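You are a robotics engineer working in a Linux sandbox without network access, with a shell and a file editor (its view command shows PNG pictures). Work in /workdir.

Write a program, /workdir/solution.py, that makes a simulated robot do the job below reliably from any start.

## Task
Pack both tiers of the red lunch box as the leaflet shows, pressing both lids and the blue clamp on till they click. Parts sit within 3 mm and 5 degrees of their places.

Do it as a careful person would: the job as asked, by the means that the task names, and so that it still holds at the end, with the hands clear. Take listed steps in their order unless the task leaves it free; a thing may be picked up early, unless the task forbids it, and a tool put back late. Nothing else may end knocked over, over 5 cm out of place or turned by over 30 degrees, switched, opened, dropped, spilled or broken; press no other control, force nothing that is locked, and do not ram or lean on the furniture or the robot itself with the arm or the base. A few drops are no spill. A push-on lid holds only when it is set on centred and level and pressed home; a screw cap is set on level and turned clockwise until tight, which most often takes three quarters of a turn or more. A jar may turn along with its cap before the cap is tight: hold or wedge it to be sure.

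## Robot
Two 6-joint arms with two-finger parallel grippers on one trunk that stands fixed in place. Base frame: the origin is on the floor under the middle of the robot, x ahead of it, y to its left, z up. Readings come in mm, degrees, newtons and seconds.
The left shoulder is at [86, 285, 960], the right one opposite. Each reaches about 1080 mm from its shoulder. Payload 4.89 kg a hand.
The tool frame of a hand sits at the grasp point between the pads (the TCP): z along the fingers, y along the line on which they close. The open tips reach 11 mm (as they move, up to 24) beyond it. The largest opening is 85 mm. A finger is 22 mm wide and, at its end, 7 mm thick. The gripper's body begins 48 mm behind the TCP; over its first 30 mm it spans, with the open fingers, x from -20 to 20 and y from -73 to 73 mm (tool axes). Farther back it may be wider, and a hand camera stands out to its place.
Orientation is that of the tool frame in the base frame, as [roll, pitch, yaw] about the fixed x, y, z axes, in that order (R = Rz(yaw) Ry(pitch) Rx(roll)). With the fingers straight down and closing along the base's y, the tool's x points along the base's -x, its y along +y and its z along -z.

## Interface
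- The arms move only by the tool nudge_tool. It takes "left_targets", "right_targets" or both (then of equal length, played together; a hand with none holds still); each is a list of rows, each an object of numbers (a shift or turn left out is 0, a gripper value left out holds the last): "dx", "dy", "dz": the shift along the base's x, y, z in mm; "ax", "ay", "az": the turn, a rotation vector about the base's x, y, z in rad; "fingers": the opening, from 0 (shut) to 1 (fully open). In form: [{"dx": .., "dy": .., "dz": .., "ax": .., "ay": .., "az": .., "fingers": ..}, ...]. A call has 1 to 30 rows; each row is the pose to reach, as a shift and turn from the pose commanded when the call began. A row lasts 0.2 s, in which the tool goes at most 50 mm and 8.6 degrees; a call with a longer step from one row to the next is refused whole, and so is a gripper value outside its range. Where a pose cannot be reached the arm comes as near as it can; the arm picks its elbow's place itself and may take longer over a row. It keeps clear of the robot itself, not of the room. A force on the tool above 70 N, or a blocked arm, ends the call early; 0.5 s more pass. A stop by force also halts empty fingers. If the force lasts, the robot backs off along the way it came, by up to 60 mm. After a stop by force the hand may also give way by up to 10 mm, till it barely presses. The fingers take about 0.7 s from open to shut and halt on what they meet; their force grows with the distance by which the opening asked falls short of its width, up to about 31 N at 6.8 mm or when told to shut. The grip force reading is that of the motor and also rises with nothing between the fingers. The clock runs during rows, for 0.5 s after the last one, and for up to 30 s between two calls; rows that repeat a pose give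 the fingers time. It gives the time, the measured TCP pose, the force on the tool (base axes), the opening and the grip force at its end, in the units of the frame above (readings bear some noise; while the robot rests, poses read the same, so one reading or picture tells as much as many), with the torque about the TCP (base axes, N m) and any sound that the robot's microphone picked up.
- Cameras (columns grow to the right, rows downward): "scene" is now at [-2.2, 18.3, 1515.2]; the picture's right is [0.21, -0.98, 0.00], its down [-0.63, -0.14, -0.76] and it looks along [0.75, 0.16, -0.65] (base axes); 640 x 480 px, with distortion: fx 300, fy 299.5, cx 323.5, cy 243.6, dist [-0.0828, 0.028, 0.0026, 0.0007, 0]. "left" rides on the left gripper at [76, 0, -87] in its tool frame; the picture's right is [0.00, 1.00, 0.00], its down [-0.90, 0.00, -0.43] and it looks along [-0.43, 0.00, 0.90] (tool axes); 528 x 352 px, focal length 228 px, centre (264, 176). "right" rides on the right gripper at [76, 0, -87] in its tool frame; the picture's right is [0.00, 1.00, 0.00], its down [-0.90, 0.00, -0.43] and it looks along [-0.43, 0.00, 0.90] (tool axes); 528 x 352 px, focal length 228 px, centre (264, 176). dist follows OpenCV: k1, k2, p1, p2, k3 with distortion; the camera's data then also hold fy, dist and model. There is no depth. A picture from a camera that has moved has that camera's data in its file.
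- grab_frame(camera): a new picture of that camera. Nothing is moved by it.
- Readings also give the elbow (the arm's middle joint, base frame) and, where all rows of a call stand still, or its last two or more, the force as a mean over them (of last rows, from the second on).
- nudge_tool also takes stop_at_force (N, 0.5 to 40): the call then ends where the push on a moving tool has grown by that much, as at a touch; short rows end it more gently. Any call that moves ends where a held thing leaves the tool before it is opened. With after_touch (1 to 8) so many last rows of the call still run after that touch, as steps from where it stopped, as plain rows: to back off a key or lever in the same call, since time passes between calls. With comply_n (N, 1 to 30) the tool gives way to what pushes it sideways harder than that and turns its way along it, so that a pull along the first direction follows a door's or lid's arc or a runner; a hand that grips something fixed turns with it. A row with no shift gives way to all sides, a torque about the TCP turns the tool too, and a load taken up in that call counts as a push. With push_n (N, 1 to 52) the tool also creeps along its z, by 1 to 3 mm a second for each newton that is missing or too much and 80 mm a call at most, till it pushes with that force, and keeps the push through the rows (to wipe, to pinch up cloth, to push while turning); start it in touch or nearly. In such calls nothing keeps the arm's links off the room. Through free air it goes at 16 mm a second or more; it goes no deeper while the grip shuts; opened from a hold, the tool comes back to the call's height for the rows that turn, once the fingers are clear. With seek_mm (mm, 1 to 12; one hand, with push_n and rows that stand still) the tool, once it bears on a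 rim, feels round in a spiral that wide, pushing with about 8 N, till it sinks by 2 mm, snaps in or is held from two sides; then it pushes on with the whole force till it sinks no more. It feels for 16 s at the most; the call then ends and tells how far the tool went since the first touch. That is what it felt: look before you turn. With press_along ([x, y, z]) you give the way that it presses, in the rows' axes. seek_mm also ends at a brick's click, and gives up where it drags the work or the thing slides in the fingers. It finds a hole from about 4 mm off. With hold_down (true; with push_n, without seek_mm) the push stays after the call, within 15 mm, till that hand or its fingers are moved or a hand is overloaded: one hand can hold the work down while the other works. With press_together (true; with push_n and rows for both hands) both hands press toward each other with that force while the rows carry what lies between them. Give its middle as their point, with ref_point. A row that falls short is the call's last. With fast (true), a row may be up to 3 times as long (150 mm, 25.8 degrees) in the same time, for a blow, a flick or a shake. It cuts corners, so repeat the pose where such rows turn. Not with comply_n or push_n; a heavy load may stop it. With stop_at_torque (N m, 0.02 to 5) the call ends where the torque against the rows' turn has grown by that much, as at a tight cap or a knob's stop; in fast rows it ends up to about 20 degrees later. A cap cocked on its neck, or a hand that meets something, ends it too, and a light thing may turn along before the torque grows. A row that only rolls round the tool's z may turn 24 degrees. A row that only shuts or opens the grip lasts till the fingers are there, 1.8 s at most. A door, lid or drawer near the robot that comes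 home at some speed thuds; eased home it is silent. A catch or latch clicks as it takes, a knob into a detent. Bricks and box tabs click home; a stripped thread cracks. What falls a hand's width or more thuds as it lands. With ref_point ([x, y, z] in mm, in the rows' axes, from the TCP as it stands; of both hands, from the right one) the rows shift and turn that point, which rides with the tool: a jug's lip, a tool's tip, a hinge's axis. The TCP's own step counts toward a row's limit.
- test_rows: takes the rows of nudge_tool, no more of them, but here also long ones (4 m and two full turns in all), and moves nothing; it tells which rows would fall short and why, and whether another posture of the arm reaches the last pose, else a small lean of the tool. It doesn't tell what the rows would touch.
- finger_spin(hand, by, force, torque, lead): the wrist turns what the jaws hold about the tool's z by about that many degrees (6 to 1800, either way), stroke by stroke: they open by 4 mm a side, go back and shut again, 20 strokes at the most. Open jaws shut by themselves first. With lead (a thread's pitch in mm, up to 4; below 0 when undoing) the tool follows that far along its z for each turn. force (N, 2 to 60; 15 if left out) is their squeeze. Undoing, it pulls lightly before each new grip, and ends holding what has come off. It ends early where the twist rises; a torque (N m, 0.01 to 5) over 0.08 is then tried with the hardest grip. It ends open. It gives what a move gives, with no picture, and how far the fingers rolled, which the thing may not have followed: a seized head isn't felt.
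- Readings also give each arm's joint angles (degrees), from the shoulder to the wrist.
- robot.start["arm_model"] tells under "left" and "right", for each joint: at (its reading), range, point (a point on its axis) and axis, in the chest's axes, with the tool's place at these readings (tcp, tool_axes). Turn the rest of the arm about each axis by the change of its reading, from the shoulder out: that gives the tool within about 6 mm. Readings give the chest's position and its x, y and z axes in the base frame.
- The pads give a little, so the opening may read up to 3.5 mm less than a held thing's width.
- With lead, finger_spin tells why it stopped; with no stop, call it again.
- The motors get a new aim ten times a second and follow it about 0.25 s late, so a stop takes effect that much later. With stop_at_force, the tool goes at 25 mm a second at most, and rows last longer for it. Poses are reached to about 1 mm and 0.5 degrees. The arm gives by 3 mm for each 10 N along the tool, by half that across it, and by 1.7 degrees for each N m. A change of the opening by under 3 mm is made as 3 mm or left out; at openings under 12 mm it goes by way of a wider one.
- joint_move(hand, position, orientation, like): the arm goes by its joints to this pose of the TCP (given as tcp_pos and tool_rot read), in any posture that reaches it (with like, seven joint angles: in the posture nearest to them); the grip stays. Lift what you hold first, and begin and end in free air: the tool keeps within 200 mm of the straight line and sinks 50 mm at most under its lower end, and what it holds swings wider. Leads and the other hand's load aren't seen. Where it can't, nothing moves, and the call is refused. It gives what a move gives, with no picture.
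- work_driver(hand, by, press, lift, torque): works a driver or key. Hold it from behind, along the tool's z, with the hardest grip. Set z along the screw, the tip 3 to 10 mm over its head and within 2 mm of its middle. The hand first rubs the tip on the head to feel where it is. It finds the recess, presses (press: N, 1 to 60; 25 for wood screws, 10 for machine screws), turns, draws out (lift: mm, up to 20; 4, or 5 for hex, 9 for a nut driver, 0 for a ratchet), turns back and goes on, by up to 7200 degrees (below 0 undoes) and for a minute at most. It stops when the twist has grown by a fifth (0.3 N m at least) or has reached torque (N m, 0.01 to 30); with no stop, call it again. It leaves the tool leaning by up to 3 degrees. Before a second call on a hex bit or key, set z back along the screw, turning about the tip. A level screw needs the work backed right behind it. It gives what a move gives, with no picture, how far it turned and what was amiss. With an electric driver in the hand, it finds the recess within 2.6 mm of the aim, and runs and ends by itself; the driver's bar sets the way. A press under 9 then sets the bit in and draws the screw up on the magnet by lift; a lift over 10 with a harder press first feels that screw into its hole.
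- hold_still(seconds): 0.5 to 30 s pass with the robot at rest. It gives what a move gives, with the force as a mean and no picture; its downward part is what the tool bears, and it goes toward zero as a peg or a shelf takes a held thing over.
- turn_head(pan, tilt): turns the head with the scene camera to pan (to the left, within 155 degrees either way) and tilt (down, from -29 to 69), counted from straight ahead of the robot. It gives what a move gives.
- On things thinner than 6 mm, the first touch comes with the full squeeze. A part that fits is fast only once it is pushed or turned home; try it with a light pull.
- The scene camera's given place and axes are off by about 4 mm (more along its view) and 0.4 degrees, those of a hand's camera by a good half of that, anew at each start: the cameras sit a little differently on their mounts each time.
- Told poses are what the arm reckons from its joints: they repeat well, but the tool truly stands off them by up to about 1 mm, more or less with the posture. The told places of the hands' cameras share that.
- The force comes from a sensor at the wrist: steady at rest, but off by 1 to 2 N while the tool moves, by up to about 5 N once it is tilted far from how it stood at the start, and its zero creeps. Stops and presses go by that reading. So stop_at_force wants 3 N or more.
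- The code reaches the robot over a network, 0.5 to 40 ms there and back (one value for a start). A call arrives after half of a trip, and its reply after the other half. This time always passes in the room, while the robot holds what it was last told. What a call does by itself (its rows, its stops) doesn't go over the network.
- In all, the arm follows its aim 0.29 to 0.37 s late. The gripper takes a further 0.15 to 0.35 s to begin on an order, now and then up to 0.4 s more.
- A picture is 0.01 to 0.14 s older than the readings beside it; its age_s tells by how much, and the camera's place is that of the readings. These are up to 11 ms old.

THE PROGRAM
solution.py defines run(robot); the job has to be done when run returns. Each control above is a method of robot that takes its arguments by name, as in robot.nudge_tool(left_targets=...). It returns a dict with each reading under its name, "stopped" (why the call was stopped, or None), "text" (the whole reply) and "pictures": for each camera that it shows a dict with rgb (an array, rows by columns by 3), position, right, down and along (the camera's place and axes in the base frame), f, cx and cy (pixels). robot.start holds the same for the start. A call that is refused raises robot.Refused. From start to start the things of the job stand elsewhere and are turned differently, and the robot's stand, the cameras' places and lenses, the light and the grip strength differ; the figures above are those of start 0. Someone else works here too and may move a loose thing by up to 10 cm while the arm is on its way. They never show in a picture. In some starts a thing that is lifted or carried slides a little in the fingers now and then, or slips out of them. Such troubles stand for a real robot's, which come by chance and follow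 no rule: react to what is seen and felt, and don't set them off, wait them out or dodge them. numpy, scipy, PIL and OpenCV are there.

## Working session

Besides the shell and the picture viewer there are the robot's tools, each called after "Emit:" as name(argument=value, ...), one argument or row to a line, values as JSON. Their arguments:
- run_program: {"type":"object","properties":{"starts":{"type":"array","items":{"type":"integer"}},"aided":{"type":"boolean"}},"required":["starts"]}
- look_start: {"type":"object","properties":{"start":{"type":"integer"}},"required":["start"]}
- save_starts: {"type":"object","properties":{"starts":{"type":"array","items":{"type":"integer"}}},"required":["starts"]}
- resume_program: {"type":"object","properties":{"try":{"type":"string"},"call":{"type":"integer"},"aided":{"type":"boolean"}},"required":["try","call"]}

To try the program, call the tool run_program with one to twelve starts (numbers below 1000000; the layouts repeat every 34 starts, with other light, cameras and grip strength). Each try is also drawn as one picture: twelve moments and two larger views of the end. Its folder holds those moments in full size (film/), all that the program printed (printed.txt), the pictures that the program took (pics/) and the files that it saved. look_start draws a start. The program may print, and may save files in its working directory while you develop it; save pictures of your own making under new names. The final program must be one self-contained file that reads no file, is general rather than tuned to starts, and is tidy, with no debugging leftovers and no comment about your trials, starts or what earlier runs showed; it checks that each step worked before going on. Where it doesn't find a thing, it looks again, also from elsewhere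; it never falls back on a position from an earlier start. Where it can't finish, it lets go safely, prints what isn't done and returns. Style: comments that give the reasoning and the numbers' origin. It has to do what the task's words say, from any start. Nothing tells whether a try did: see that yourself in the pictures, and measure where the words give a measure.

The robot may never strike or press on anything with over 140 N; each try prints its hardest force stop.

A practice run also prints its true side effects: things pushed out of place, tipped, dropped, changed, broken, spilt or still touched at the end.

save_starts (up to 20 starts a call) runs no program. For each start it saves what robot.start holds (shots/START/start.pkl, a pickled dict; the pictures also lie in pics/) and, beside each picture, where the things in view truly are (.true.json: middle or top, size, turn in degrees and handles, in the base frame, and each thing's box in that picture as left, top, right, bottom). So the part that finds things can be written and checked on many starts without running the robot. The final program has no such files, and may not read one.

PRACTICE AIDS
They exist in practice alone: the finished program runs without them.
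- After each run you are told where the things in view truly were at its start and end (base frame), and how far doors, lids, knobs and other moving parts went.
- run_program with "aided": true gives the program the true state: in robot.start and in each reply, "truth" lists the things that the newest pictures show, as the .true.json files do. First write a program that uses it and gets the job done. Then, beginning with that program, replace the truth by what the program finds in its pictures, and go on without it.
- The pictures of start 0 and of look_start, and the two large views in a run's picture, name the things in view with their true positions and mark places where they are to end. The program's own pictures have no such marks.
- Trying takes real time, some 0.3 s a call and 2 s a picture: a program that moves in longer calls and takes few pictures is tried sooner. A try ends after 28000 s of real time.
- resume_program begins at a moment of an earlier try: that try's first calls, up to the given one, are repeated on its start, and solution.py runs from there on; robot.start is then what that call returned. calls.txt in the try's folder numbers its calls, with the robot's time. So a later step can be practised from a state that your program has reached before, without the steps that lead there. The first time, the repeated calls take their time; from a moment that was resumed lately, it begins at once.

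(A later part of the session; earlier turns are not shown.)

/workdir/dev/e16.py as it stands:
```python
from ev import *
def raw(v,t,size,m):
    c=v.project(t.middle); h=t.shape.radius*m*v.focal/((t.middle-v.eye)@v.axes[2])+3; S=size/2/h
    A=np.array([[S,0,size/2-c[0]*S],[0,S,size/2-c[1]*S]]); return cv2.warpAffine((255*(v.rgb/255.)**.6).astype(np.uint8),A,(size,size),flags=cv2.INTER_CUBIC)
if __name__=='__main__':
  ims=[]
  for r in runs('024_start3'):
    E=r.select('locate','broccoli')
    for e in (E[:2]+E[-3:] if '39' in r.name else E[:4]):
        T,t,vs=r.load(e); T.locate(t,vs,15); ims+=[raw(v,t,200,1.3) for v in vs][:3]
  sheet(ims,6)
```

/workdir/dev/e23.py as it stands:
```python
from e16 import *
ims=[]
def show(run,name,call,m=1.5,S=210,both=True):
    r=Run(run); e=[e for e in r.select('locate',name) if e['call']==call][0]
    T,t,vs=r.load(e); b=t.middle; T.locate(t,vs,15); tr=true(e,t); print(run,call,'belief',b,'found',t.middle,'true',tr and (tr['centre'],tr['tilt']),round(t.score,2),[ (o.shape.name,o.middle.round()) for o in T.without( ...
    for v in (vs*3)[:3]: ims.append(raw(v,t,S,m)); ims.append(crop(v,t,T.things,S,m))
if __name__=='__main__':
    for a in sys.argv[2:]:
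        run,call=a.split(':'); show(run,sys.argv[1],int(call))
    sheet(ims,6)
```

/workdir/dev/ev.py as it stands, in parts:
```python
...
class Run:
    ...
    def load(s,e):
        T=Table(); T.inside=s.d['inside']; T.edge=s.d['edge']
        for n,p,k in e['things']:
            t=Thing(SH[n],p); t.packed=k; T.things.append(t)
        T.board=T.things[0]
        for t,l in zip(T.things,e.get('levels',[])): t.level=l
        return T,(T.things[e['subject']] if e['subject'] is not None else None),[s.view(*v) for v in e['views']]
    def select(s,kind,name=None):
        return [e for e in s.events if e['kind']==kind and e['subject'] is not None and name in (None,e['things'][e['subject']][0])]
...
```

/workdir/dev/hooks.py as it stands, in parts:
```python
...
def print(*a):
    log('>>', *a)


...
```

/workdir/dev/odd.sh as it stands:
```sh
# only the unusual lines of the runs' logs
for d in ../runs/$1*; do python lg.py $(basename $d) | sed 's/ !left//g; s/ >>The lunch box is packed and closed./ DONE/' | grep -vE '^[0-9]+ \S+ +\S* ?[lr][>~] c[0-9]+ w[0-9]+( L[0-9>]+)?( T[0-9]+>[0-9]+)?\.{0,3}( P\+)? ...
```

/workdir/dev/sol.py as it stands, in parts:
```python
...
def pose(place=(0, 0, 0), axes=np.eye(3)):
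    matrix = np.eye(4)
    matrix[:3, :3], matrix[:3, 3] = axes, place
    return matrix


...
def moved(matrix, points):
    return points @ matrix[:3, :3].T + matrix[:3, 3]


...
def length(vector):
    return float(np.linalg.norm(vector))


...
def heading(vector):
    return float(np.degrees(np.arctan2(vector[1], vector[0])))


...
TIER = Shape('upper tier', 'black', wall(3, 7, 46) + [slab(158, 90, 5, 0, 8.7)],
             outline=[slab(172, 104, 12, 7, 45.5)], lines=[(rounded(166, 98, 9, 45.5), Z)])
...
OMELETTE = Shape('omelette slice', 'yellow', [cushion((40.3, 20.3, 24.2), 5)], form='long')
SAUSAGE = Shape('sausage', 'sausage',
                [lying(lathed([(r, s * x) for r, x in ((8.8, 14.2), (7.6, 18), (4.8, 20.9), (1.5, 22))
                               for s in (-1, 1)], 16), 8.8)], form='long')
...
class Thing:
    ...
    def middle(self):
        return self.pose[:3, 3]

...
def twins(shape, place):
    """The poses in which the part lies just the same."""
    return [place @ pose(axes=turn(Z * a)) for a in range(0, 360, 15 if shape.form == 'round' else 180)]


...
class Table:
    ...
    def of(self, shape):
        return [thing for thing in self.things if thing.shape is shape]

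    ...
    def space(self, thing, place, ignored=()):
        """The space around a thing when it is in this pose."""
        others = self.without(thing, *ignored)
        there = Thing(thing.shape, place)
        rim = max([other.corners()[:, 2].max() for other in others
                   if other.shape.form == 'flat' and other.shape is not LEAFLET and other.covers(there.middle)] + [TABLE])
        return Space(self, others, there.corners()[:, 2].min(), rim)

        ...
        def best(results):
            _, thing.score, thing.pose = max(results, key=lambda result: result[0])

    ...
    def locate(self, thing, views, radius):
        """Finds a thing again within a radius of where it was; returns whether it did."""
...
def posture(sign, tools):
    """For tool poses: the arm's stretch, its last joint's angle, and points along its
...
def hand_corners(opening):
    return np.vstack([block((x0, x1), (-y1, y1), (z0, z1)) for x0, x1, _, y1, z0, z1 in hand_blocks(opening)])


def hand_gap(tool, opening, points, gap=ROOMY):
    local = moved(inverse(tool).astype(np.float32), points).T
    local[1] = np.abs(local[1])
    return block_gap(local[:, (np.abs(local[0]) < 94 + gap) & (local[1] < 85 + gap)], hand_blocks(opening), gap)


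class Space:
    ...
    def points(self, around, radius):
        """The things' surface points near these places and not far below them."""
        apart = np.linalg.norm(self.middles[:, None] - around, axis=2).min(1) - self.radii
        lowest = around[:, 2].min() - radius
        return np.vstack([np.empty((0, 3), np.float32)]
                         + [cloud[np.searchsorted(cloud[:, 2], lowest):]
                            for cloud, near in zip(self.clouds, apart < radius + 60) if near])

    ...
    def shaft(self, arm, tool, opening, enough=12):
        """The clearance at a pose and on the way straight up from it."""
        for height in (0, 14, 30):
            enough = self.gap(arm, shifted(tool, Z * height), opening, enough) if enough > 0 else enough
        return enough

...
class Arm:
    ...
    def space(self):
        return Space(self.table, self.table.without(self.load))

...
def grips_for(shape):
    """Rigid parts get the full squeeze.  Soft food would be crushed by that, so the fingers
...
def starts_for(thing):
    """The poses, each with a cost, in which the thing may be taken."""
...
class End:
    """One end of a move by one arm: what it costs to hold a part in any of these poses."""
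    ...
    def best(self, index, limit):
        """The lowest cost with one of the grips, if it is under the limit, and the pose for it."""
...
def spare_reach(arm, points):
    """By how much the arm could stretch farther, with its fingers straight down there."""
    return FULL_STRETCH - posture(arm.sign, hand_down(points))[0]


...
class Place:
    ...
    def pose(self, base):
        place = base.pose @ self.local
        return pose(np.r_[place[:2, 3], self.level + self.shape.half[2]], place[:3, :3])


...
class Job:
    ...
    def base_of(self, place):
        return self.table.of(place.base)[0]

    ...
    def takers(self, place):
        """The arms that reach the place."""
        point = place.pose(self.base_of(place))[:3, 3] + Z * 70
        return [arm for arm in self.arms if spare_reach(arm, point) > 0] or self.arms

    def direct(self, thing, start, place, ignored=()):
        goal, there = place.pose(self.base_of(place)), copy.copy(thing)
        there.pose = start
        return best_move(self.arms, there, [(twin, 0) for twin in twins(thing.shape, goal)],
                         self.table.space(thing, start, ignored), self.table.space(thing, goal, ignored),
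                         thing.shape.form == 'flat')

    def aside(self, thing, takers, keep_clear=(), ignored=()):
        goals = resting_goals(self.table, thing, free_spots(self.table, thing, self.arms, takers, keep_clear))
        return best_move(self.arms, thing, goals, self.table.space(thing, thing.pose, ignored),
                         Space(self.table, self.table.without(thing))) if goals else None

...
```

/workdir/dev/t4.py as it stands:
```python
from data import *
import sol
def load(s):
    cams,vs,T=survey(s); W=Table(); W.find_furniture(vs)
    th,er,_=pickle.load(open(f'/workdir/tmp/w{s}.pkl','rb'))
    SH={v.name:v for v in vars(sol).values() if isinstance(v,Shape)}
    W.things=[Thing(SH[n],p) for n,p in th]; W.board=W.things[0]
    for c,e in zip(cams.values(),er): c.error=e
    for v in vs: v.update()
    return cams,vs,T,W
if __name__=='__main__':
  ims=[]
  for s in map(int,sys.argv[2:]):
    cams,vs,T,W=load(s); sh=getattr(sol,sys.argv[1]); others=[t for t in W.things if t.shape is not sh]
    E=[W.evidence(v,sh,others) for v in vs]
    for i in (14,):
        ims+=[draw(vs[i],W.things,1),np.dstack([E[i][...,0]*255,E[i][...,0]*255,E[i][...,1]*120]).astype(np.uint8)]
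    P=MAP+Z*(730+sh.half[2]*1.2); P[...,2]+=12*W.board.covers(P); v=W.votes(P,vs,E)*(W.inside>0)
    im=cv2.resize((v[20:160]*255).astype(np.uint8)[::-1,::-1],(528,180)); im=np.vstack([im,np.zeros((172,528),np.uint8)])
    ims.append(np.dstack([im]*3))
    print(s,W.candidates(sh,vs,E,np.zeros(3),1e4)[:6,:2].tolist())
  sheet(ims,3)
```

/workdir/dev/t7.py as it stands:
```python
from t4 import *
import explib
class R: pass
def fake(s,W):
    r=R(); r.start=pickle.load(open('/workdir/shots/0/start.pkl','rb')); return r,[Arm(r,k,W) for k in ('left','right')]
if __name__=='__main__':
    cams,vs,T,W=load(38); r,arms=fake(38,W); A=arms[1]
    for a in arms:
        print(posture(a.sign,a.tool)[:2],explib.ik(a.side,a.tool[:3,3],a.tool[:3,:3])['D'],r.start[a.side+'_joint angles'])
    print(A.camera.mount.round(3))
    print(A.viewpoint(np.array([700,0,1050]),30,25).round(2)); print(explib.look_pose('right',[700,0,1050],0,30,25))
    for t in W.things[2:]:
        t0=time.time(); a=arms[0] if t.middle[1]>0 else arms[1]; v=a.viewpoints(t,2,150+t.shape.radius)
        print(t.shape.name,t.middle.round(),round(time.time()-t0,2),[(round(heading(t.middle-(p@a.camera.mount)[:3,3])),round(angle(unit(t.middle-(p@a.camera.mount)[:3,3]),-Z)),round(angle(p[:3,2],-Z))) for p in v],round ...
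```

```bash
cd /workdir/dev; bash odd.sh 034 | cut -c1-170 | head -70; python e23.py "stew cup" 034_start105:514 034_start105:526
```

```text
== 034_start105
227 rice  r> ok (2.6,-1.,t0)
271 toast l> ok (2.3,-0.,t0)
484 stew  r> >>The stew cup is not where it was; looking for it. >>The stew cup is not where it was; looking for it. >>The stew cup is not where it was; looking for it. >
END 1150.7 
== 034_start108
258 toast l> ok (0.5,0.4,t0) >>The toast finger is not where it was; looking for it.
486 salad l> OFF sala[ 1.5 -0.8 0. ]t0.0 (1.,0.,t0)
663 sausa r> L10>10 OFF saus[ 1.5 -1.6 0. ]t0.7 (1.1,-1.2,t108)
693 sausa l> L10>10 C ok (-0.9,-0.3,t108)
767 brocc r> ok (-0.1,-0.7,t0) OFF omel[ 0.3 -0.6 0.6]t4.4 (0.,-1.4,t0) OFF saus[-0.1 1.3 0.2]t4.6 (0.1,-0.9,t0) OFF omel[ 0.1 -1.6 0. ]t1.5 (0.,-1.4,t0)
806 omele l> L10>10 C ok (-1.,-0.4,t0) ok (0.1,-0.9,t0)
921 tomat l> OFF toma[ 0.1 -2.2 -0.1]t0.0 (0.2,-0.9,t0) >>the tomato cannot be gripped. ok (0.2,-0.9,t0) OFF omel[-0.9 0. 0.9]t4.1 (-0.1,0.6,t0) ok (-0.1,0.6,t0)
1078 clamp l> P+ DONE
END 2144.7 
== 034_start121
68 divid l> P+ ok (-1.,0.3,t0) >>The rice roll is not where it was; looking for it.
241 toast r> OFF toas[-1.7 -1. 0. ]t0.0 (-1.6,-0.9,t0)
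501 stew  r> ok (-2.1,-0.1,t0)
575 omele r> ok (-0.8,-0.4,t0) >>the sausage cannot be gripped. >>the sausage cannot be gripped. >>the sausage cannot be gripped. >>the sausage cannot be gripped. >>the s
END 1454.8 
== 034_start122
475 salad r> L20>20 OFF sala[ 1.8 -0.1 0. ]t0.0 (2.,0.1,t0)
616 omele l~ L10>10 close w20.3 True 16.8/1.1 18.4/0.2 18.4/0.1 17.2/0.1 17.2/0.1 17.2/0.1
677 omele l> OFF omel[-0.4 2.6 -0. ]t0.2 (-0.2,1.6,t0)
740 sausa l> OFF saus[-0.1 -1.6 0. ]t0.0 (0.1,-1.2,t0)
923 tomat l> OFF toma[-0.2 1.6 -0.1]t0.0 (0.,1.1,t0) >>the tomato cannot be gripped. ok (0.,1.1,t0)
1061 clamp l> P+ DONE
END 2034.0 
== 034_start123
395 white l> >>the white lid has gone from under the hand.
482 salad l> L30>30 OFF sala[ 0.2 -1.7 -0. ]t0.0 (1.1,-1.,t0)
544 stew  r> L10>10 OFF stew[1.6 1.5 0. ]t0.0 (1.9,0.9,t0)
899 brocc l> ! thud stopped in ro >>the left arm was stopped in row 11 (left hand): the held thing left the too
1099 clamp l> L10>10 P+ DONE
END 2180.1 
== 034_start124
515 salad l> OFF sala[-1.7 0.6 0. ]t0.0 (-0.5,0.2,t0)
617 omele r> L10>10 >>the upper tier is not where it was.
782 sausa r> OFF saus[0.1 1.9 0. ]t0.7 (0.8,1.7,t0)
1076 tomat r> ok (-1.3,-0.9,t0) OFF omel[ 0.5 -1.2 1.2]t4.1 (-0.3,-1.2,t0) ok (-0.3,-1.2,t0)
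1187 clamp l> P+ DONE
END 2284.9 
== 034_start125
69 divid l> >>the lunch box is not where it was.
337 toast r> L20>20 OFF toas[ 0.2 -0.2 6.2]t40.7 (0.3,0.5,t42)
1279 clamp l> P+ DONE
END 2424.7 
== 034_start126
534 omele l> L10>10 OFF omel[ 0.5 -1.7 -0. ]t0.2 (0.6,-1.7,t0)
711 sausa r> OFF saus[-0.7 1.4 0. ]t0.3 (-0.6,1.5,t108)
743 sausa l> C ok (1.1,0.,t108)
891 tomat l> ok (0.4,2.3,t0)
1070 clamp l> P+ DONE
END 2156.2 
== 034_start127
559 omele r> L10>10 OFF omel[-0.6 -2. 0. ]t0.7 (-0.2,-1.4,t0)
620 omele r> OFF omel[ 0.7 -1.5 0. ]t1.2 (0.6,-1.4,t0)
682 omele l> ok (0.5,0.6,t0) >>The omelette slice is not where it was; looking for it.
935 tomat l> ok (1.5,-0.9,t103)
1071 clamp l> L20>20 P+ DONE
END 2155.7 
034_start105 514 belief [793.13 -75.8  807.15] found [795.11 -75.98 807.2 ] true ([793.0, -75.0, 807.0], 0) 0.52 []
034_start105 526 belief [792.15 -73.9  807.27] found [794.36 -74.51 807.26] true ([793.0, -75.0, 807.0], 0) 0.44 []
```

View /workdir/dev/tmp/a.png

```text
The path /workdir/dev/tmp/a.png does not exist. Please provide a valid path.
```

```bash
cd /workdir; cat src/c_vision.py | sed -n 100,356p
```

```text
        return self.rgb / (self.camera.balance * self.level)

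    def contrast(self):
        """Brightness, red-green and yellow-blue.  Brightness counts less, since
        shadows have edges too; the root evens out dark and bright regions."""
        r, g, b = np.sqrt(self.balanced() + 0.1).transpose(2, 0, 1) * 260
        return np.dstack([(r + g + b) / 4.5, r - g, (r + g) / 2 - b])

    def colour(self, name):
        """How much each pixel looks like this colour, 0 to 255."""
        if name not in self.maps:
            self.maps[name] = (255 * cv2.GaussianBlur(self.classify(name).astype(np.float32), (0, 0), 0.8)
                               ).astype(np.uint8)
        return self.maps[name]

    def classify(self, name):
        smooth = cv2.GaussianBlur(self.balanced(), (0, 0), 0.7)
        hue, saturation, value = cv2.split(cv2.cvtColor(smooth, cv2.COLOR_RGB2HSV))
        hue = (hue + 60) % 360 - 60

        def within(colour):
            return np.logical_and.reduce([(low <= channel) & (channel <= high) for channel, (low, high)
                                          in zip((hue, saturation, value), COLOURS[colour])])

        def closed(mask, size):
            return cv2.morphologyEx(mask.astype(np.uint8), cv2.MORPH_CLOSE, disc(size))

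        if name in COLOURS:
            return within(name)
        if name == 'rice':
            return closed(within('white') | within('black'), 5)
        if name == 'salad':
            return closed(within('green'), 21)
        # Toast has the board's colour, but a redder crust with pale seeds on it.
        blue = smooth[..., 2]
        seeds = within('wood') & (blue - cv2.morphologyEx(blue, cv2.MORPH_OPEN, disc(7)) > 0.09)
        crust = (26 < hue) & (hue < 33.8) & (saturation > 0.47) & (saturation < 0.75) & (value > 0.8)
        crust = closed(seeds | crust, 7)
        return crust if name == 'crust' else np.maximum(crust, within('wood'))


def disc(size):
    return cv2.getStructuringElement(cv2.MORPH_ELLIPSE, (size, size))


def hidden(points, eye, things):
    """Which of the points some thing hides from the eye."""
    result = np.zeros(len(points), bool)
    if not len(points):
        return result
    points = points + 3 * unit(eye - points)     # what a thing rests on does not hide it
    middle = points.mean(0)
    spread = np.linalg.norm(points - middle, axis=1).max()
    for thing in things:
        along = np.clip((thing.middle - eye) @ (middle - eye) / length(middle - eye) ** 2, 0, 1)
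        if length(eye + along * (middle - eye) - thing.middle) > thing.shape.radius + spread:
            continue
        local = inverse(thing.pose)
        planes = np.vstack(thing.shape.planes)
        starts = np.cumsum([0] + [len(p) for p in thing.shape.planes[:-1]])
        # The solids are shrunk a little so that they do not hide their own surface.
        at_eye = planes[:, :3] @ moved(local, eye) + planes[:, 3] + 0.4
        at_point = moved(local, points) @ planes[:, :3].T + planes[:, 3] + 0.4
        slope = at_eye - at_point
        crossing = at_eye / np.where(np.abs(slope) < 1e-9, 1e-9, slope)
        enter = np.maximum.reduceat(np.where(slope >= 0, crossing, 0), starts, axis=1)
        leave = np.minimum.reduceat(np.where(slope < 0, crossing, 1), starts, axis=1)
        result |= (enter < leave).any(1)
    return result


def seen_edges(thing, view, others):
    """The thing's edge samples that show in the view: places, pixels, the edges'
    normals in the picture (outward on the outline), spacing, and which are outline."""
    edges, axes = thing.shape.edges, thing.pose[:3, :3]
    sight = unit(moved(inverse(thing.pose), view.eye) - edges[:, :3])
    facing = np.stack([(sight * edges[:, k:k + 3]).sum(1) for k in (6, 9)])
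    outline = facing[0] * facing[1] < 0
    keep = outline | ((facing.min(0) > 0.15) & (edges[:, 12] > 0))
    edges, outline = edges[keep], outline[keep]
    points = moved(thing.pose, edges[:, :3])
    pixels = view.project(points)
    keep = view.read(view.free, pixels) > 0
    keep[keep] = ~hidden(points[keep], view.eye, others + [thing] * (len(thing.shape.planes) > 1))
    edges, outline, points, pixels = edges[keep], outline[keep], points[keep], pixels[keep]
    along = view.project(points + edges[:, 3:6] @ axes.T) - pixels
    normals = unit(along)[:, ::-1] * (1, -1)
    outward = view.project(points + (edges[:, 6:9] + edges[:, 9:12]) @ axes.T) - pixels
    normals *= np.where((normals * outward).sum(1) < 0, -1, 1)[:, None]
    return points, pixels, normals, np.linalg.norm(along, axis=1), outline


def match_edges(view, colour, pixels, normals, outline, reach):
    """For each sample, how far along its normal the picture's edge is, and how clear."""
    step = 0.5 if reach < 4 else 1.0
    offsets = np.arange(-reach - 1, reach + 1.01, step)
    across = pixels[:, None] + offsets[:, None] * normals[:, None]
    aside = (normals[:, ::-1] * (1, -1))[:, None]
    profile = view.read(view.contrast, np.stack([across - aside, across, across + aside])).mean(0)
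    strength = np.linalg.norm(profile[:, 2:] - profile[:, :-2], axis=2) / (2 * step)
    if reach > 2:
        # From afar, the right edge is the one where the thing's colour ends.
        mask = view.read(view.colour(colour), across) / 255
        strength = np.minimum(strength, 15 + strength / 4)
        strength += 50 * np.maximum(mask[:, :-2] - mask[:, 2:], 0) * outline[:, None] / (2 * step)
    offsets = offsets[1:-1]
    peak = (strength[:, 1:-1] >= strength[:, :-2]) & (strength[:, 1:-1] >= strength[:, 2:])
    best = np.argmax((strength * np.exp(-(offsets / reach) ** 2))[:, 1:-1] * peak, axis=1)
    rows = np.arange(len(pixels))
    before, at, after = (strength[rows, best + k] for k in range(3))
    found = peak[rows, best]
    refined = offsets[best + 1] + found * step * (before - after) / np.minimum(2 * (before - 2 * at + after), -1e-6)
    return refined, found * np.clip((at - 2) / 8, 0, 1)


def leeway(shift, twist, axes=np.eye(3)):
    """Information matrix of a pose that may be off by so many mm and degrees along
    and about the axes."""
    matrix = np.zeros((6, 6))
    for k, doubt in ((0, shift), (3, twist)):
        matrix[k:k + 3, k:k + 3] = axes @ np.diag(np.ones(3) / np.square(doubt)) @ axes.T
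    return matrix


LOOSE = leeway(20, 20)
RESTING = leeway((30, 30, 0.03), (0.02, 0.02, 30))


def fit(things, views, priors, others=(), reaches=(7, 5, 3, 2, 1.5), camera=None):
    """Moves the things until their edges lie on those in the views, searching ever
    more narrowly (reaches, in pixels).  Each prior holds a thing near where it was.
    If the views' camera is given, its errors are found along with the poses."""
    starts = [thing.pose for thing in things]
    size = 6 * len(things) + 7
    lens = np.arange(size - 7, size)
    for reach in reaches:
        information, pull, groups = np.zeros((size, size)), np.zeros(size), []
        for i, (thing, start, prior) in enumerate(zip(things, starts, priors)):
            own = np.arange(6 * i, 6 * i + 6)
            information[np.ix_(own, own)] = prior + LOOSE
            pull[own] = prior @ np.r_[start[:3, 3] - thing.middle, turn_vector(start[:3, :3] @ thing.pose[:3, :3].T)]
            rest = [other for other in (*others, *things) if other is not thing]
            for view in views:
                points, pixels, normals, spacing, outline = seen_edges(thing, view, rest)
                if len(points) < 6:
                    continue
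                miss, clear = match_edges(view, thing.shape.colour, pixels, normals, outline, reach)
                local = (points - view.eye) @ view.axes.T
                gain = np.c_[normals, -(normals * local[:, :2]).sum(1) / local[:, 2]] * view.focal / local[:, 2:]
                world = gain @ view.axes
                slopes, columns = [world, np.radians(np.cross(points - thing.middle, world))], own
                if camera:
                    slopes += [np.radians(np.cross(local, gain)), -gain,
                               (normals * (pixels - view.centre)).sum(1, keepdims=True) / 100]
                    columns = np.r_[own, lens]
                groups.append((columns, np.hstack(slopes), miss, clear * np.minimum(spacing, 1.5)))
        information[lens, lens] = Camera.DOUBT ** -2.0
        pull[lens] = -camera.error * Camera.DOUBT ** -2.0 if camera else 0
        change = np.zeros(size)
        for scale in (reach / 2, reach / 3, reach / 4):
            matrix, vector = information.copy(), pull.copy()
            for columns, slopes, miss, weight in groups:
                robust = weight / (1 + ((miss - slopes @ change[columns]) / scale) ** 2) / max(scale, 1) ** 2
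                matrix[np.ix_(columns, columns)] += slopes.T @ (slopes * robust[:, None])
                vector[columns] += slopes.T @ (miss * robust)
            change = np.linalg.solve(matrix, vector)
        for i, thing in enumerate(things):
            step = change[6 * i:6 * i + 6]
            thing.pose = pose(thing.middle + step[:3], turn(step[3:]) @ thing.pose[:3, :3])
        if camera:
            camera.error = camera.error + change[lens]
            for view in views:
                view.update()


def seen_skin(thing, view, others, samples):
    """The skin samples' pixels, and which of them face the view and are not hidden."""
    points = moved(thing.pose, samples[:, :3])
    pixels = view.project(points)
    facing = (unit(view.eye - points) * (samples[:, 3:] @ thing.pose[:3, :3].T)).sum(1)
    keep = (facing > 0.3) & (view.read(view.free, pixels) > 0)
    keep[keep] = ~hidden(points[keep], view.eye, list(others) + [thing] * (len(thing.shape.planes) > 1))
    return pixels, keep


def in_view(thing, views, others):
    """Whether enough of the thing should show in one of the views to judge it by."""
    facing = [max((unit(view.eye - thing.middle) @ thing.pose[:3, :3] @ thing.shape.sparse[:, 3:].T > 0.3).sum(), 1)
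              for view in views]
    return any(length(view.eye - thing.middle) < 400
               and seen_skin(thing, view, others, thing.shape.sparse)[1].sum() > 0.5 * count
               for view, count in zip(views, facing))


def edge_support(thing, view, others):
    """For the thing's edge samples in the view: how well each is borne out (0 to 1),
    its length in pixels, and the level direction across it."""
    _, pixels, normals, spacing, outline = seen_edges(thing, view, list(others))
    if len(pixels) < 6:
        return np.empty((0, 4))
    miss, clear = match_edges(view, thing.shape.colour, pixels, normals, outline, 2)
    return np.c_[np.sqrt(clear) / (1 + (miss / 0.8) ** 2), spacing, unit(normals @ view.axes[:2, :2])]


def support(thing, views, others):
    """How well the views bear out the thing's pose, 0 to 1: the share of its edges
    that are there, times a factor for its colour."""
    edges, colours = np.vstack([edge_support(thing, view, others) for view in views]), [np.full(1, 0.5)]
    for view in views:
        pixels, seen = seen_skin(thing, view, others, thing.shape.sparse)
        colours.append(view.read(view.colour(thing.shape.colour), pixels[seen]) / 255)
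    share = edges[:, 0] @ edges[:, 1] / (edges[:, 1].sum() + 5)
    return share * min(1.0, 0.2 + 1.4 * np.concatenate(colours).mean())


def weakest_support(thing, views, others):
    """The share of its edges that are there, in the direction in which that is least: a box that
    is shifted along its length still fits on two sides.  The hand's shadow does not spoil this."""
    edges = np.vstack([edge_support(thing, view, others) for view in views])
    ways = thing.pose[:2, :2] if thing.tilt < 45 else np.eye(2)
    weights = edges[:, 1:2] * (edges[:, 2:] @ ways) ** 4
    return float(((edges[:, 0] @ weights + 10) / (weights.sum(0) + 20)).min())


def strewn(shape, poses, views, others):
    """For each pose of a roll or toast, how much its sesame stands out in the views against
    other spots on its top: about 1 where the pose is right, half that in a blurred picture,
    and up to 0.3 where it is wrong.  Where the top is not to be seen, it is taken as 0.33."""
    seeds, middle = SESAME[shape], poses[:, :3, 3].mean(0)
    spots = np.stack([np.c_[np.roll(seeds[:, 0], k * len(seeds) // 5), seeds[:, 1:]] for k in range(5)], 1)
    points = np.einsum('pij,skj->pski', poses[:, :3, :3], spots) + poses[:, None, None, :3, 3]
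    total, weight, usual = 0.033, 0.1, 0.17 if shape is ROLL else 0.11
    for view in views:
        scale, blue = view.focal / length(view.eye - middle), view.rgb[..., 2] + np.float32(1)
        bare = cv2.morphologyEx(blue, cv2.MORPH_CLOSE if shape is ROLL else cv2.MORPH_OPEN, disc(int(5 * scale) | 1))
        pixels, facing = view.project(points), poses[:, None, :3, 2] @ unit(view.eye - middle)
        specks = view.read(cv2.GaussianBlur(np.abs(blue - bare) / np.maximum(blue, bare), (0, 0), scale / 2), pixels)
        seen = (facing > 0.35) & (view.read(view.free, pixels[..., 0, :]) > 0)
        seen[seen] = ~hidden(points[seen][:, 0], view.eye, others)
        share = seen * (facing * scale) ** 2
        total += (share * (specks[..., 0] - specks[..., 1:].mean(-1))).mean(1) / usual
        weight += share.mean(1)
    return total / weight


def crowned(thing, views, others, tops):
    """How well each of these directions suits as a floret's top, -1 to 1: the stem is
    yellowish (red over blue by a fifth of the table's brightness) and the crown is not."""
    around, crown = unit(thing.shape.skin[:, :3]), 0
    points = thing.middle + 10 * around
    for view in views:
        facing, pixels = around @ unit(view.eye - thing.middle), view.project(points)
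        seen = (facing > 0.45) & (view.read(view.free, pixels) > 0) & ~hidden(points, view.eye, others)
        red, _, blue = view.read(view.balanced(), pixels).T
        crown = crown + np.clip((0.1 - red + blue) / 0.04, -1, 1) * seen * facing
    return np.clip(5 * tops @ around.T + 1, -1, 1) @ crown / (np.abs(crown).sum() + 1)
```

```bash
cd /workdir/dev; cat e23.py; cat ev.py; ls -t ../tmp | head -3
```

```text
from e16 import *
ims=[]
def show(run,name,call,m=1.5,S=210,both=True):
    r=Run(run); e=[e for e in r.select('locate',name) if e['call']==call][0]
    T,t,vs=r.load(e); b=t.middle; T.locate(t,vs,15); tr=true(e,t); print(run,call,'belief',b,'found',t.middle,'true',tr and (tr['centre'],tr['tilt']),round(t.score,2),[ (o.shape.name,o.middle.round()) for o in T.without(t) if length(o.middle-t.middle)<45])
    for v in (vs*3)[:3]: ims.append(raw(v,t,S,m)); ims.append(crop(v,t,T.things,S,m))
if __name__=='__main__':
    for a in sys.argv[2:]:
        run,call=a.split(':'); show(run,sys.argv[1],int(call))
    sheet(ims,6)
from data import *
np.set_printoptions(suppress=True, precision=2, linewidth=200)
SH={s.name:s for s in vars(sol).values() if isinstance(s,Shape)}
NAME = {'lunch box': BOX, 'box divider': DIVIDER, 'side dish tier': TIER, 'rice roll': ROLL, 'sesame toast finger': TOAST, 'salad cup': SALAD, 'stew cup': STEW, 'omelette slice': OMELETTE, 'small sausage': SAUSAGE, 'cherry tomato': TOMATO, 'broccoli floret': BROCCOLI}
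class Run:
    def __init__(s,name):
        s.dir=f'/workdir/runs/{name}'; s.name=name; s.d=pickle.load(open(s.dir+'/events.pkl','rb')); s.cams={}
        for k,v in s.d['cameras'].items():
            c=Camera.__new__(Camera); c.__dict__.update(v); s.cams[k]=c
        s.events=s.d['events']
        files=sorted((f for f in glob.glob(s.dir+'/pics/*.png') if not os.path.basename(f).startswith('000')),key=lambda f:int(os.path.basename(f).split('_')[0]))
        grabs=[int(l.split()[0]) for l in open(s.dir+'/calls.txt') if 'grab_frame' in l]
        s.files=dict(zip(grabs[::-1],files[::-1]))
    def view(s,n,side,tool,op):
        v=View(cv2.imread(s.files[n])[:,:,::-1].copy(),s.cams[side],tool,op); v.number=n; return v
    def load(s,e):
        T=Table(); T.inside=s.d['inside']; T.edge=s.d['edge']
        for n,p,k in e['things']:
            t=Thing(SH[n],p); t.packed=k; T.things.append(t)
        T.board=T.things[0]
        for t,l in zip(T.things,e.get('levels',[])): t.level=l
        return T,(T.things[e['subject']] if e['subject'] is not None else None),[s.view(*v) for v in e['views']]
    def select(s,kind,name=None):
        return [e for e in s.events if e['kind']==kind and e['subject'] is not None and name in (None,e['things'][e['subject']][0])]
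def true(e,thing):
    c=[t for t in e['truth'] if NAME.get(t['name']) is thing.shape]
    return min(c,key=lambda t:length(thing.middle-t['centre'])) if c else None
def runs(*pats):
    return [Run(os.path.basename(d)) for p in pats for d in sorted(glob.glob(f'/workdir/runs/{p}*')) if os.path.exists(d+'/events.pkl')]
a.png
o1.txt
o2.txt
```

View /workdir/tmp/a.png

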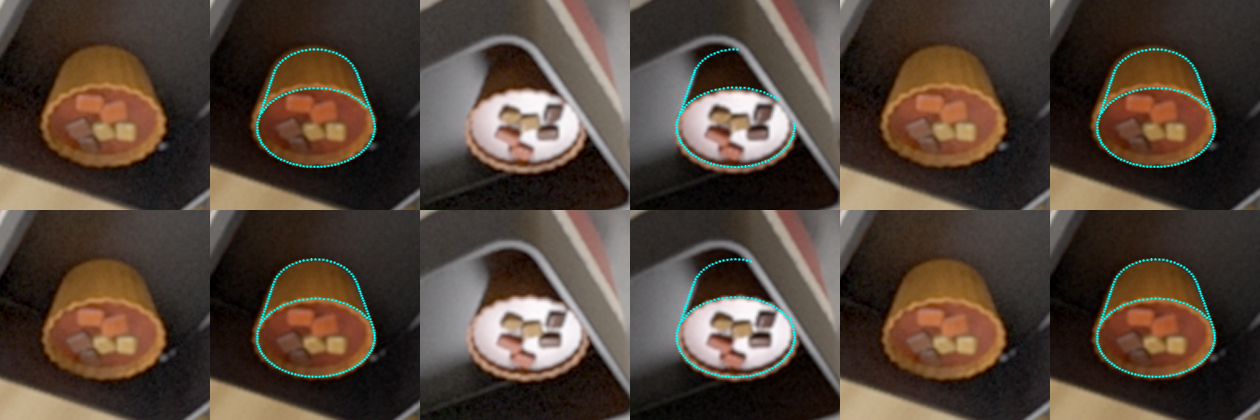

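```bash
cd /workdir; cat src/b_shapes.py
```

```text
# -------------------------------------------------------------------- shapes

class Shape:
    """A rigid part: convex solids, and the edges that a camera can see of them.

    The solids are given standing on z = 0 with their length along x; the part's own
    frame sits in their middle.  `outline` replaces the solids where their edges
    would not be the visible ones, and `lines` adds loops as (points, facing).
    """

    def __init__(self, name, colour, solids, outline=None, lines=(), form='flat'):
        self.name, self.colour, self.form = name, colour, form
        corners = np.vstack(solids)
        self.half = np.ptp(corners, axis=0) / 2
        middle = Z * self.half[2]
        self.radius = np.linalg.norm(corners - middle, axis=1).max()
        self.corners = (corners - middle)[ConvexHull(corners).vertices]
        self.outline = [points - middle for points in outline or solids]
        self.planes = [hull_planes(points - middle) for points in solids]
        spacing = float(np.clip(self.radius / 20, 1.5, 6))
        self.edges = np.vstack([hull_edges(points, spacing) for points in self.outline]
                               + [loop_edges(loop - middle, spacing, facing) for loop, facing in lines])
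        self.skin = np.vstack([skin(points - middle, 2 if self.radius < 150 else 5) for points in solids])
        self.sparse = self.skin[np.random.default_rng(0).permutation(len(self.skin))[:150]]


def lying(points, height):
    """Lays a body that was built along z down along x, its axis at this height."""
    return points[:, ::-1] + Z * height


def cushion(size, radius):
    """A block with all edges rounded."""
    fan = unit(np.array([v for v in itertools.product((0, 1), repeat=3) if any(v)], float))
    octant = np.array(size) / 2 - radius + radius * fan
    return np.vstack([octant * signs for signs in block(*[(-1, 1)] * 3)]) + Z * size[2] / 2


def arc(radius, height, start):
    """The profile of a squashed ball, from this latitude up."""
    return [(radius * np.cos(a), height / 2 * (1 + np.sin(a))) for a in np.radians(np.arange(start, 83, 16.4))]


def roll_section(x, inset=0.0):
    """A section through a rice roll: a superellipse, 32.4 wide and 30.8 high with the grains."""
    around = np.linspace(0, 2 * np.pi, 24, endpoint=False)
    y, z = (np.sign(value) * np.abs(value) ** 0.76 for value in (np.cos(around), np.sin(around)))
    return np.c_[np.full(24, x), (16.2 - inset) * y, 15.4 + (15.4 - inset) * z]


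def cup(name, colour):
    return Shape(name, colour, [lathed([(18.8, 0), (23, 27)], 24)],        # with its flutes
                 outline=[lathed([(18.3, 0), (22.4, 27)], 24)], form='round')


# Sizes as measured with the hand cameras and by touch.
BOX = Shape('lunch box', 'red',
            wall(3, 0, 46) + [slab(166, 98, 9, 0, 4)]
            + [block((x - 2, x + 2), (52 * s, 55.5 * s), (10, 40)) for x in (-17, 17) for s in (-1, 1)],
            outline=[np.vstack([slab(172, 104, 12, 1.7, 46), rounded(169, 101, 10.5, 0)])],
            lines=[(rounded(166, 98, 9, 46), Z)])
DIVIDER = Shape('divider', 'green',
                [block((-46.2, 46.2), (-1.45, 1.45), (0, 34.2))]
                + [block((46.2 * s, 48.3 * s), (-6.9, 6.9), (0, 34.2)) for s in (-1, 1)])
INNER_LID = Shape('white lid', 'white',
                  wall(6.5, 7, 21) + [slab(165, 97, 8.5, 0, 2.5), block((-30, 30), (-3, 3), (2.5, 15))],
                  outline=[slab(172, 104, 12, 7, 21)], lines=[(rounded(159, 91, 5.5, 21), Z)])
TIER = Shape('upper tier', 'black', wall(3, 7, 46) + [slab(158, 90, 5, 0, 8.7)],
             outline=[slab(172, 104, 12, 7, 45.5)], lines=[(rounded(166, 98, 9, 45.5), Z)])
LID = Shape('red lid', 'red',
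            [slab(172, 104, 12, 7, 9.7), slab(165, 97, 8.5, 0, 7)]
            + [slab(52, 26, 8, 9.7, 21.5, x) for x in (-42.5, 42.5)],
            outline=[slab(172, 104, 12, 7, 9.7)])
CLAMP = Shape('clamp', 'blue',
              [block((-55.5, 55.5), (-14, 14), (92.5, 95)), block((-25, 25), (-4, 4), (95, 115))]
              + [block((53.5 * s, 55.5 * s), (-14, 14), (0, 92.5)) for s in (-1, 1)])
ROLL = Shape('rice roll', 'rice',
             [np.vstack([roll_section(s * x, inset) for s in (-1, 1) for x, inset in ((21, 0), (26, 3.9))])],
             lines=[(roll_section(x), None) for x in (-8.7, 8.7)], form='long')
TOAST = Shape('toast finger', 'toast', [block((-26, 26), (-11.4, 11.4), (0, 19.4))], form='long')
OMELETTE = Shape('omelette slice', 'yellow', [cushion((40.3, 20.3, 24.2), 5)], form='long')
SAUSAGE = Shape('sausage', 'sausage',
                [lying(lathed([(r, s * x) for r, x in ((8.8, 14.2), (7.6, 18), (4.8, 20.9), (1.5, 22))
                               for s in (-1, 1)], 16), 8.8)], form='long')
SALAD, STEW = cup('salad cup', 'salad'), cup('stew cup', 'orange')
TOMATO = Shape('tomato', 'tomato', [lathed(arc(11.9, 22, -82))], form='round')
BROCCOLI = Shape('broccoli', 'green', [lathed([(6.3, 0), (11, 9.7)] + arc(11.9, 24.4, 0))], form='round')
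BOARD = Shape('board', 'wood', [slab(320, 310, 15, 0, 12)], outline=[slab(320, 310, 15, 11.8, 12)])
# An A3 sheet that leans back by 30 degrees, toward +y.
LEAFLET = Shape('leaflet', 'white',
                [block((-210, 210), (0, 1), (-148.5, 148.5)) @ turn(X * 30) + Z * 129])

# All rolls are strewn with black sesame in the same pattern, and all toast with white.
SESAME = {shape: np.array([(x, y, shape.half[2]) for x, y in seeds]) for shape, seeds in (
    (ROLL, ((-19.6, -5.6), (-18.2, 5.8), (-16.2, -3.2), (-11.8, 3.2), (11.6, 4.4), (13, 1.8), (16.8, 2.6),
            (18, -5), (18.8, 4.6))),
    (TOAST, ((-22.8, -0.2), (-21, -8.2), (-20.6, 6.2), (-17.8, -1.6), (-14.2, 2), (-13.6, 6.6), (-12.6, -8.2),
             (-9.8, -1.2), (-9.2, 4.6), (-4.8, -2), (-2.2, 7.4), (0.6, 3), (2.4, -5.8), (6.2, 1.4), (8.6, -8.2),
             (12.6, -1), (13.2, -7), (15.4, 9), (16.4, -3), (18, 5.6), (21.6, -7.2), (22.2, 2.2))))}

# Ranges of hue, saturation and brightness, in a picture that is balanced on the
# grey table and scaled so that the table's brightness is 1.
COLOURS = {
    'table': ((-60, 300), (0, 0.13), (0.5, 1.35)),
    'white': ((-60, 300), (0, 0.2), (1.17, 9)),
    'black': ((-60, 300), (0, 0.45), (0, 0.42)),
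    'red': ((-12, 10), (0.45, 1), (0.2, 9)),
    'tomato': ((-8, 10), (0.5, 1), (0.28, 9)),
    'sausage': ((7.5, 19), (0.35, 0.78), (0.45, 9)),
    'orange': ((10, 31), (0.55, 1), (0.3, 9)),
    'wood': ((27, 44), (0.2, 0.62), (0.4, 9)),
    'yellow': ((38, 52), (0.56, 1), (0.5, 9)),
    'green': ((70, 160), (0.22, 1), (0.12, 9)),
    'blue': ((205, 245), (0.28, 1), (0.12, 9)),
}
# Colours that may be taken for one another.
LOOK_ALIKES = ({'red', 'tomato', 'sausage', 'orange'}, {'orange', 'toast', 'yellow', 'salad'},
               {'green', 'salad'}, {'white', 'black', 'rice'}, {'rice', 'salad'})


class Thing:
    """One thing on the table: a shape and where it is believed to be."""

    def __init__(self, shape, place):
        self.shape, self.pose = shape, place
        self.score = 0.0     # how well the pictures bear the pose out, 0 to 1
        self.packed = shape is BOX      # whether it goes along with the box
        self.level = TABLE              # the height of its bottom, if it is packed
        self.origin = None              # where it was last picked up
        self.mishaps = 0                # how often moving it went wrong

    @property
    def middle(self):
        return self.pose[:3, 3]

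    @property
    def tilt(self):
        return angle(self.pose[:3, 2], Z)

    def corners(self):
        return moved(self.pose, self.shape.corners)

    def cloud(self):
        return moved(self.pose, self.shape.skin[:, :3])

    def inset(self, points):
        """How far the points lie within its footprint, a rectangle with rounded corners."""
        radius = min(15, *self.shape.half[:2])
        beyond = np.abs(moved(inverse(self.pose), points)[..., :2]) - self.shape.half[:2] + radius
        return radius - np.linalg.norm(np.maximum(beyond, 0), axis=-1)

    def covers(self, points):
        return self.inset(points) > 0


# ------------------------------------------------------------------- gripper

def tip_reach(opening):
    """How far the tips reach beyond the TCP: they swing on links of 57.5 mm."""
    return np.sqrt(57.5 ** 2 - (opening / 2 - 5.7) ** 2) - 33


def hand_blocks(opening):
    """The hand as blocks (x0, x1, y0, y1, z0, z1) in the tool frame, mirrored in y.
    The outline was measured from the other hand's camera."""
    gap, tip = opening / 2, tip_reach(opening)
    return np.array([
        (-11, 11, gap, gap + 7, tip - 38, tip),                   # pad
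        (-7.5, 7.5, gap + 7, gap + 13.5, tip - 38, tip - 6.5),    # its backing
        (-15, 15, gap, gap + 15.5, tip - 47, tip - 38),           # knuckle
        (-14, 14, gap, gap + 24, tip - 47, tip - 42),
        (-18, 18, gap, gap + 35, tip - 62, tip - 45),             # outer link
        (-20, 20, 0, max(gap + 42, 66), -105, tip - 60),
        (-20, 20, 0, 40, -105, -48),                              # palm
        (-39, 39, 0, 42, -200, -98),                              # body
        (-58, -30, 0, 18, -130, -83),                             # housing
        (30, 94, 0, 16, -130, -78),                               # camera on its stalk
        (-62, 62, 0, 62, -305, -180)])                            # wrist
```

```bash
cd /workdir/dev; cat > /tmp/q.py <<'E'
from ev import *
r=Run('034_start121')
e=r.select('locate','sausage')[0]
T,t,vs=r.load(e); T.locate(t,vs,15)
for o in T.things: print(o.shape.name,o.middle.round(1),round(heading(o.pose[:3,0])),round(o.tilt),o.packed)
print(t.pose.round(2))
E
PYTHONPATH=. python /tmp/q.py; cat t11.py | head -40
```

```text
# offline planner test
from t7 import *
np.set_printoptions(suppress=True,linewidth=200)
t0=time.time()
for sh,_ in STOCK: print(sh.name,len(grips_for(sh)),end='; ')
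print(time.time()-t0)
for s in map(int,sys.argv[1:]):
    cams,vs,T,W=load(s); r,arms=fake(s,W); J=Job(r); J.table=W; J.arms=arms; W.face_box(vs)
    print('START',s,W.of(BOX)[0].middle.round(),round(heading(W.of(BOX)[0].pose[:3,0])))
    box=W.of(BOX)[0]; t0=time.time(); g,iw=nearer_box(W,arms,J.places)
    if not np.allclose(g,box.pose):
        print(' box ->',g[:3,3].round(),round(heading(g[:3,0])),[t.shape.name for t in iw],round(time.time()-t0,1))
        for t in iw:
            m=J.aside(t,arms,[Thing(BOX,g)]); print('   ',m and (m.cost,m.goal[:3,3])); t.pose=m.goal
        m=best_move(arms,box,[(g,0)],W.space(box,box.pose),W.space(box,g)); print('   ',m and (m.cost,m.arm.side)); box.pose=g
    for p in J.places:
        th=p.thing=J.choose(p); line=f'  {p.shape.name:14s} {th.middle.round()} t{th.tilt:.0f}:'
        for k in range(4):
            t0=time.time(); m,tg=J.plan(th,p)
            if not m: line+=' NONE'; break
            a,b=m.start@m.grip.tool,m.goal@m.grip.tool; h,t=W.space(th,th.pose),W.space(th,m.goal)
            line+=f' | {m.arm.side[0]} {"PLACE" if tg else m.goal[:2,3].round()} c{m.cost:.1f} g{m.grip.cost:.1f} w{m.grip.width:.0f} lean {angle(a[:3,2],-Z):.0f}>{angle(b[:3,2],-Z):.0f} gap {h.shaft(m.arm,a,m.grip.width+3):.1f}>{t.shaft(m.arm,b,m.grip.width+3):.1f} o+{h.widest(m.arm,a,m.grip.width)-m.grip.width:.0f}>{t.widest(m.arm,b,m.grip.width)-m.grip.width:.0f} {time.time()-t0:.1f}s'
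            th.pose=m.goal
            if tg: break
        th.pose=p.pose(J.base_of(p)); th.packed=True
        if not m or k or m.cost>9: print(line)Traceback (most recent call last):
  File "/tmp/q.py", line 1, in <module>
    from ev import *
  File "/workdir/dev/ev.py", line 1, in <module>
    from data import *
  File "/workdir/dev/data.py", line 1, in <module>
    import sys,pickle,glob,time,cv2,numpy as np
ModuleNotFoundError: No module named 'cv2'
```

```bash
cd /workdir/dev; cp /tmp/q.py q.py; python q.py; cat t7.py | head -40
```

```text
board [ 769.8 -290.   736. ] 90 0 False
leaflet [1113.3   16.9  858.9] -97 0 False
lunch box [779.7  -7.2 752.7] -93 0 True
red lid [906.8 408.2 740.7] 153 0 False
upper tier [780.3  -7.4 808.2] -94 0 True
white lid [779.8  -7.3 781.1] -93 0 True
clamp [956.  243.4 787.5] 96 0 False
divider [778.3 -32.9 751.4] -3 0 True
salad cup [784.1  48.9 808. ] 98 2 True
stew cup [776.3 -64.8 807.5] -78 1 True
omelette slice [814.6 -10.1 806.3] 87 1 True
omelette slice [792.2  -8.  805.8] 86 0 True
toast finger [776.7 -76.1 743.2] -3 0 True
toast finger [778.5 -49.4 743.9] -3 0 True
rice roll [779.1 -13.  749.7] -3 0 True
rice roll [783.6  57.4 750. ] -4 1 True
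rice roll [781.4  21.8 749.9] -3 1 True
tomato [ 887.3 -425.   752.8] 0 0 False
tomato [ 588.1 -222.8  740.8] -3 0 False
sausage [911.6  44.8 738.8] -21 0 False
sausage [ 967.8 -122.9  738.8] 110 0 False
broccoli [ 874.3 -482.1  742.1] -3 0 False
broccoli [ 643.1 -162.7  754.1] -2 0 False
[[  0.93   0.35  -0.   911.56]
 [ -0.35   0.93   0.    44.85]
 [  0.    -0.     1.   738.81]
 [  0.     0.     0.     1.  ]]
from t4 import *
import explib
class R: pass
def fake(s,W):
    r=R(); r.start=pickle.load(open('/workdir/shots/0/start.pkl','rb')); return r,[Arm(r,k,W) for k in ('left','right')]
if __name__=='__main__':
    cams,vs,T,W=load(38); r,arms=fake(38,W); A=arms[1]
    for a in arms:
        print(posture(a.sign,a.tool)[:2],explib.ik(a.side,a.tool[:3,3],a.tool[:3,:3])['D'],r.start[a.side+'_joint angles'])
    print(A.camera.mount.round(3))
    print(A.viewpoint(np.array([700,0,1050]),30,25).round(2)); print(explib.look_pose('right',[700,0,1050],0,30,25))
    for t in W.things[2:]:
        t0=time.time(); a=arms[0] if t.middle[1]>0 else arms[1]; v=a.viewpoints(t,2,150+t.shape.radius)
        print(t.shape.name,t.middle.round(),round(time.time()-t0,2),[(round(heading(t.middle-(p@a.camera.mount)[:3,3])),round(angle(unit(t.middle-(p@a.camera.mount)[:3,3]),-Z)),round(angle(p[:3,2],-Z))) for p in v],round(heading(t.pose[:3,0])))
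```

```bash
cd /workdir/dev; cat > q.py <<'E'
from ev import *
class R: pass
def fakejob(T):
    r=R(); r.start=pickle.load(open('/workdir/shots/0/start.pkl','rb')); J=Job(r); J.table=T
    for a in J.arms: a.table=T
    J.strayed=None
    for p in J.places:
        if not T.of(p.base): continue
        g=p.pose(J.base_of(p))
        for t in T.of(p.shape):
            if t.packed and length(t.middle-g[:3,3])<8: p.thing=t; p.done=True
    return J
if __name__=='__main__':
    r=Run('034_start121')
    e=r.select('locate','sausage')[0]
    T,t,vs=r.load(e); T.locate(t,vs,15)
    J=fakejob(T); p=[p for p in J.places if not p.done][0]; print(p.shape.name,p.local[:3,3])
    for s in T.of(SAUSAGE):
        print('direct',J.direct(s,s.pose,p)); m=J.aside(s,J.takers(p)); print('aside',m and (m.cost,m.goal[:3,3]))
    goal=p.pose(J.base_of(p)); sp=T.space(t,goal)
    for o in T.of(OMELETTE): print((inverse(T.of(TIER)[0].pose)@o.pose).round(2))
    G=grips_for(SAUSAGE); print(len(G))
    for a in J.arms:
        E=End(a,sp,SAUSAGE,[(w,0) for w in twins(SAUSAGE,goal)],G,False)
        print(a.side,sorted((round(E.best(i,1e3)[0],1),i) for i in range(len(G)))[:5], E.least.min())
E
python q.py | cut -c1-200
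```

```text
sausage [  0.  -11.8   0. ]
direct None
aside None
direct Move(cost=np.float64(8.421850320790197), arm=<sol.Arm object at 0x7f1e923c8190>, grip=Grip(tool=array([[ 0.  ,  1.  ,  0.  ,  0.  ],
       [ 0.98,  0.  , -0.17,  8.26],
       [-0.17,  0.  , -0.98, 18.03],
       [ 0.  ,  0.  ,  0.  ,  1.  ]]), width=np.float64(44.0), ask=40, cost=1.3333333333333335), start=array([[  -0.34,   -0.94,   -0.  ,  967.76],
       [   0.94,   -0.34,   -0.  , -122.93],
       [   0.  ,   -0.  ,    1.  ,  738.8 ],
       [   0.  ,    0.  ,    0.  ,    1.  ]]), goal=array([[  0.06,  -1.  ,  -0.  , 768.5 ],
       [  1.  ,   0.06,  -0.  ,  -6.67],
       [  0.  ,  -0.  ,   1.  , 802.5 ],
       [  0.  ,   0.  ,   0.  ,   1.  ]]))
aside (np.float64(2.1288155783745593), array([ 856. , -196. ,  750.8]))
[[-1.    0.01  0.    0.47]
 [-0.01 -1.    0.02 34.46]
 [ 0.01  0.02  1.   -1.94]
 [ 0.    0.    0.    1.  ]]
[[-1.    0.   -0.   -0.18]
 [-0.   -1.    0.   11.94]
 [-0.    0.    1.   -2.39]
 [ 0.    0.    0.    1.  ]]
1584
left [(np.float64(6.0), 179), (np.float64(6.0), 559), (np.float64(7.0), 198), (np.float64(7.0), 538), (np.float64(7.4), 184)] 6.307125665394814e-07
right [(np.float64(6.0), 179), (np.float64(6.0), 559), (np.float64(6.8), 198), (np.float64(6.8), 538), (np.float64(7.4), 184)] 6.307125665394814e-07
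```

```bash
cd /workdir/dev; cat > q2.py <<'E'
from q import *
r=Run('034_start121')
e=r.select('locate','sausage')[0]
T,t,vs=r.load(e); T.locate(t,vs,15)
J=fakejob(T); p=[p for p in J.places if not p.done][0]
G=grips_for(SAUSAGE); sp=T.space(t,t.pose)
for a in J.arms:
    E=End(a,sp,SAUSAGE,starts_for(t),G,True)
    ok=np.where(np.isfinite(E.least[0]))[0]; print(a.side,len(ok),spare_reach(a,t.middle))
    for i in ok[np.argsort(E.least[0,ok])][:400:12]:
        tool=E.tools[0,i]; g=G[i]
        links=posture(a.sign,tool)[2]; near=sp.points(links,80)
        print(i,round(E.least[0,i],1),tool[:3,2].round(2),tool[:3,0].round(2),g.width,'shaft',round(sp.shaft(a,tool,g.width+3),1),'hand',round(hand_gap(tool,g.width+3,sp.points(moved(tool,hand_corners(g.width+3)),18)),1),'links',round(min(np.linalg.norm(near-l,axis=1).min(initial=1e3) for l in links)-62))
E
python q2.py | cut -c1-200
```

```text
left 14 -13.098419144718832
827 0.3 [ 0.16 -0.06 -0.98] [-0.92  0.35 -0.17] 17.6 shaft -8.0 hand -8.0 links 304
796 9.0 [ 0.81 -0.31 -0.5 ] [-0.47  0.18 -0.87] 17.6 shaft -9 hand -21.0 links 39
right 28 -53.12769040505293
566 1.9 [ 0.12  0.32 -0.94] [-0.33 -0.88 -0.34] 44.0 shaft -1.7 hand -1.7 links 227
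805 4.0 [ 0.6  -0.23 -0.77] [-0.72  0.27 -0.64] 17.6 shaft -16.2 hand -16.2 links 4
793 9.0 [ 0.81 -0.31 -0.5 ] [-0.47  0.18 -0.87] 17.6 shaft -9 hand -21.0 links -50
```

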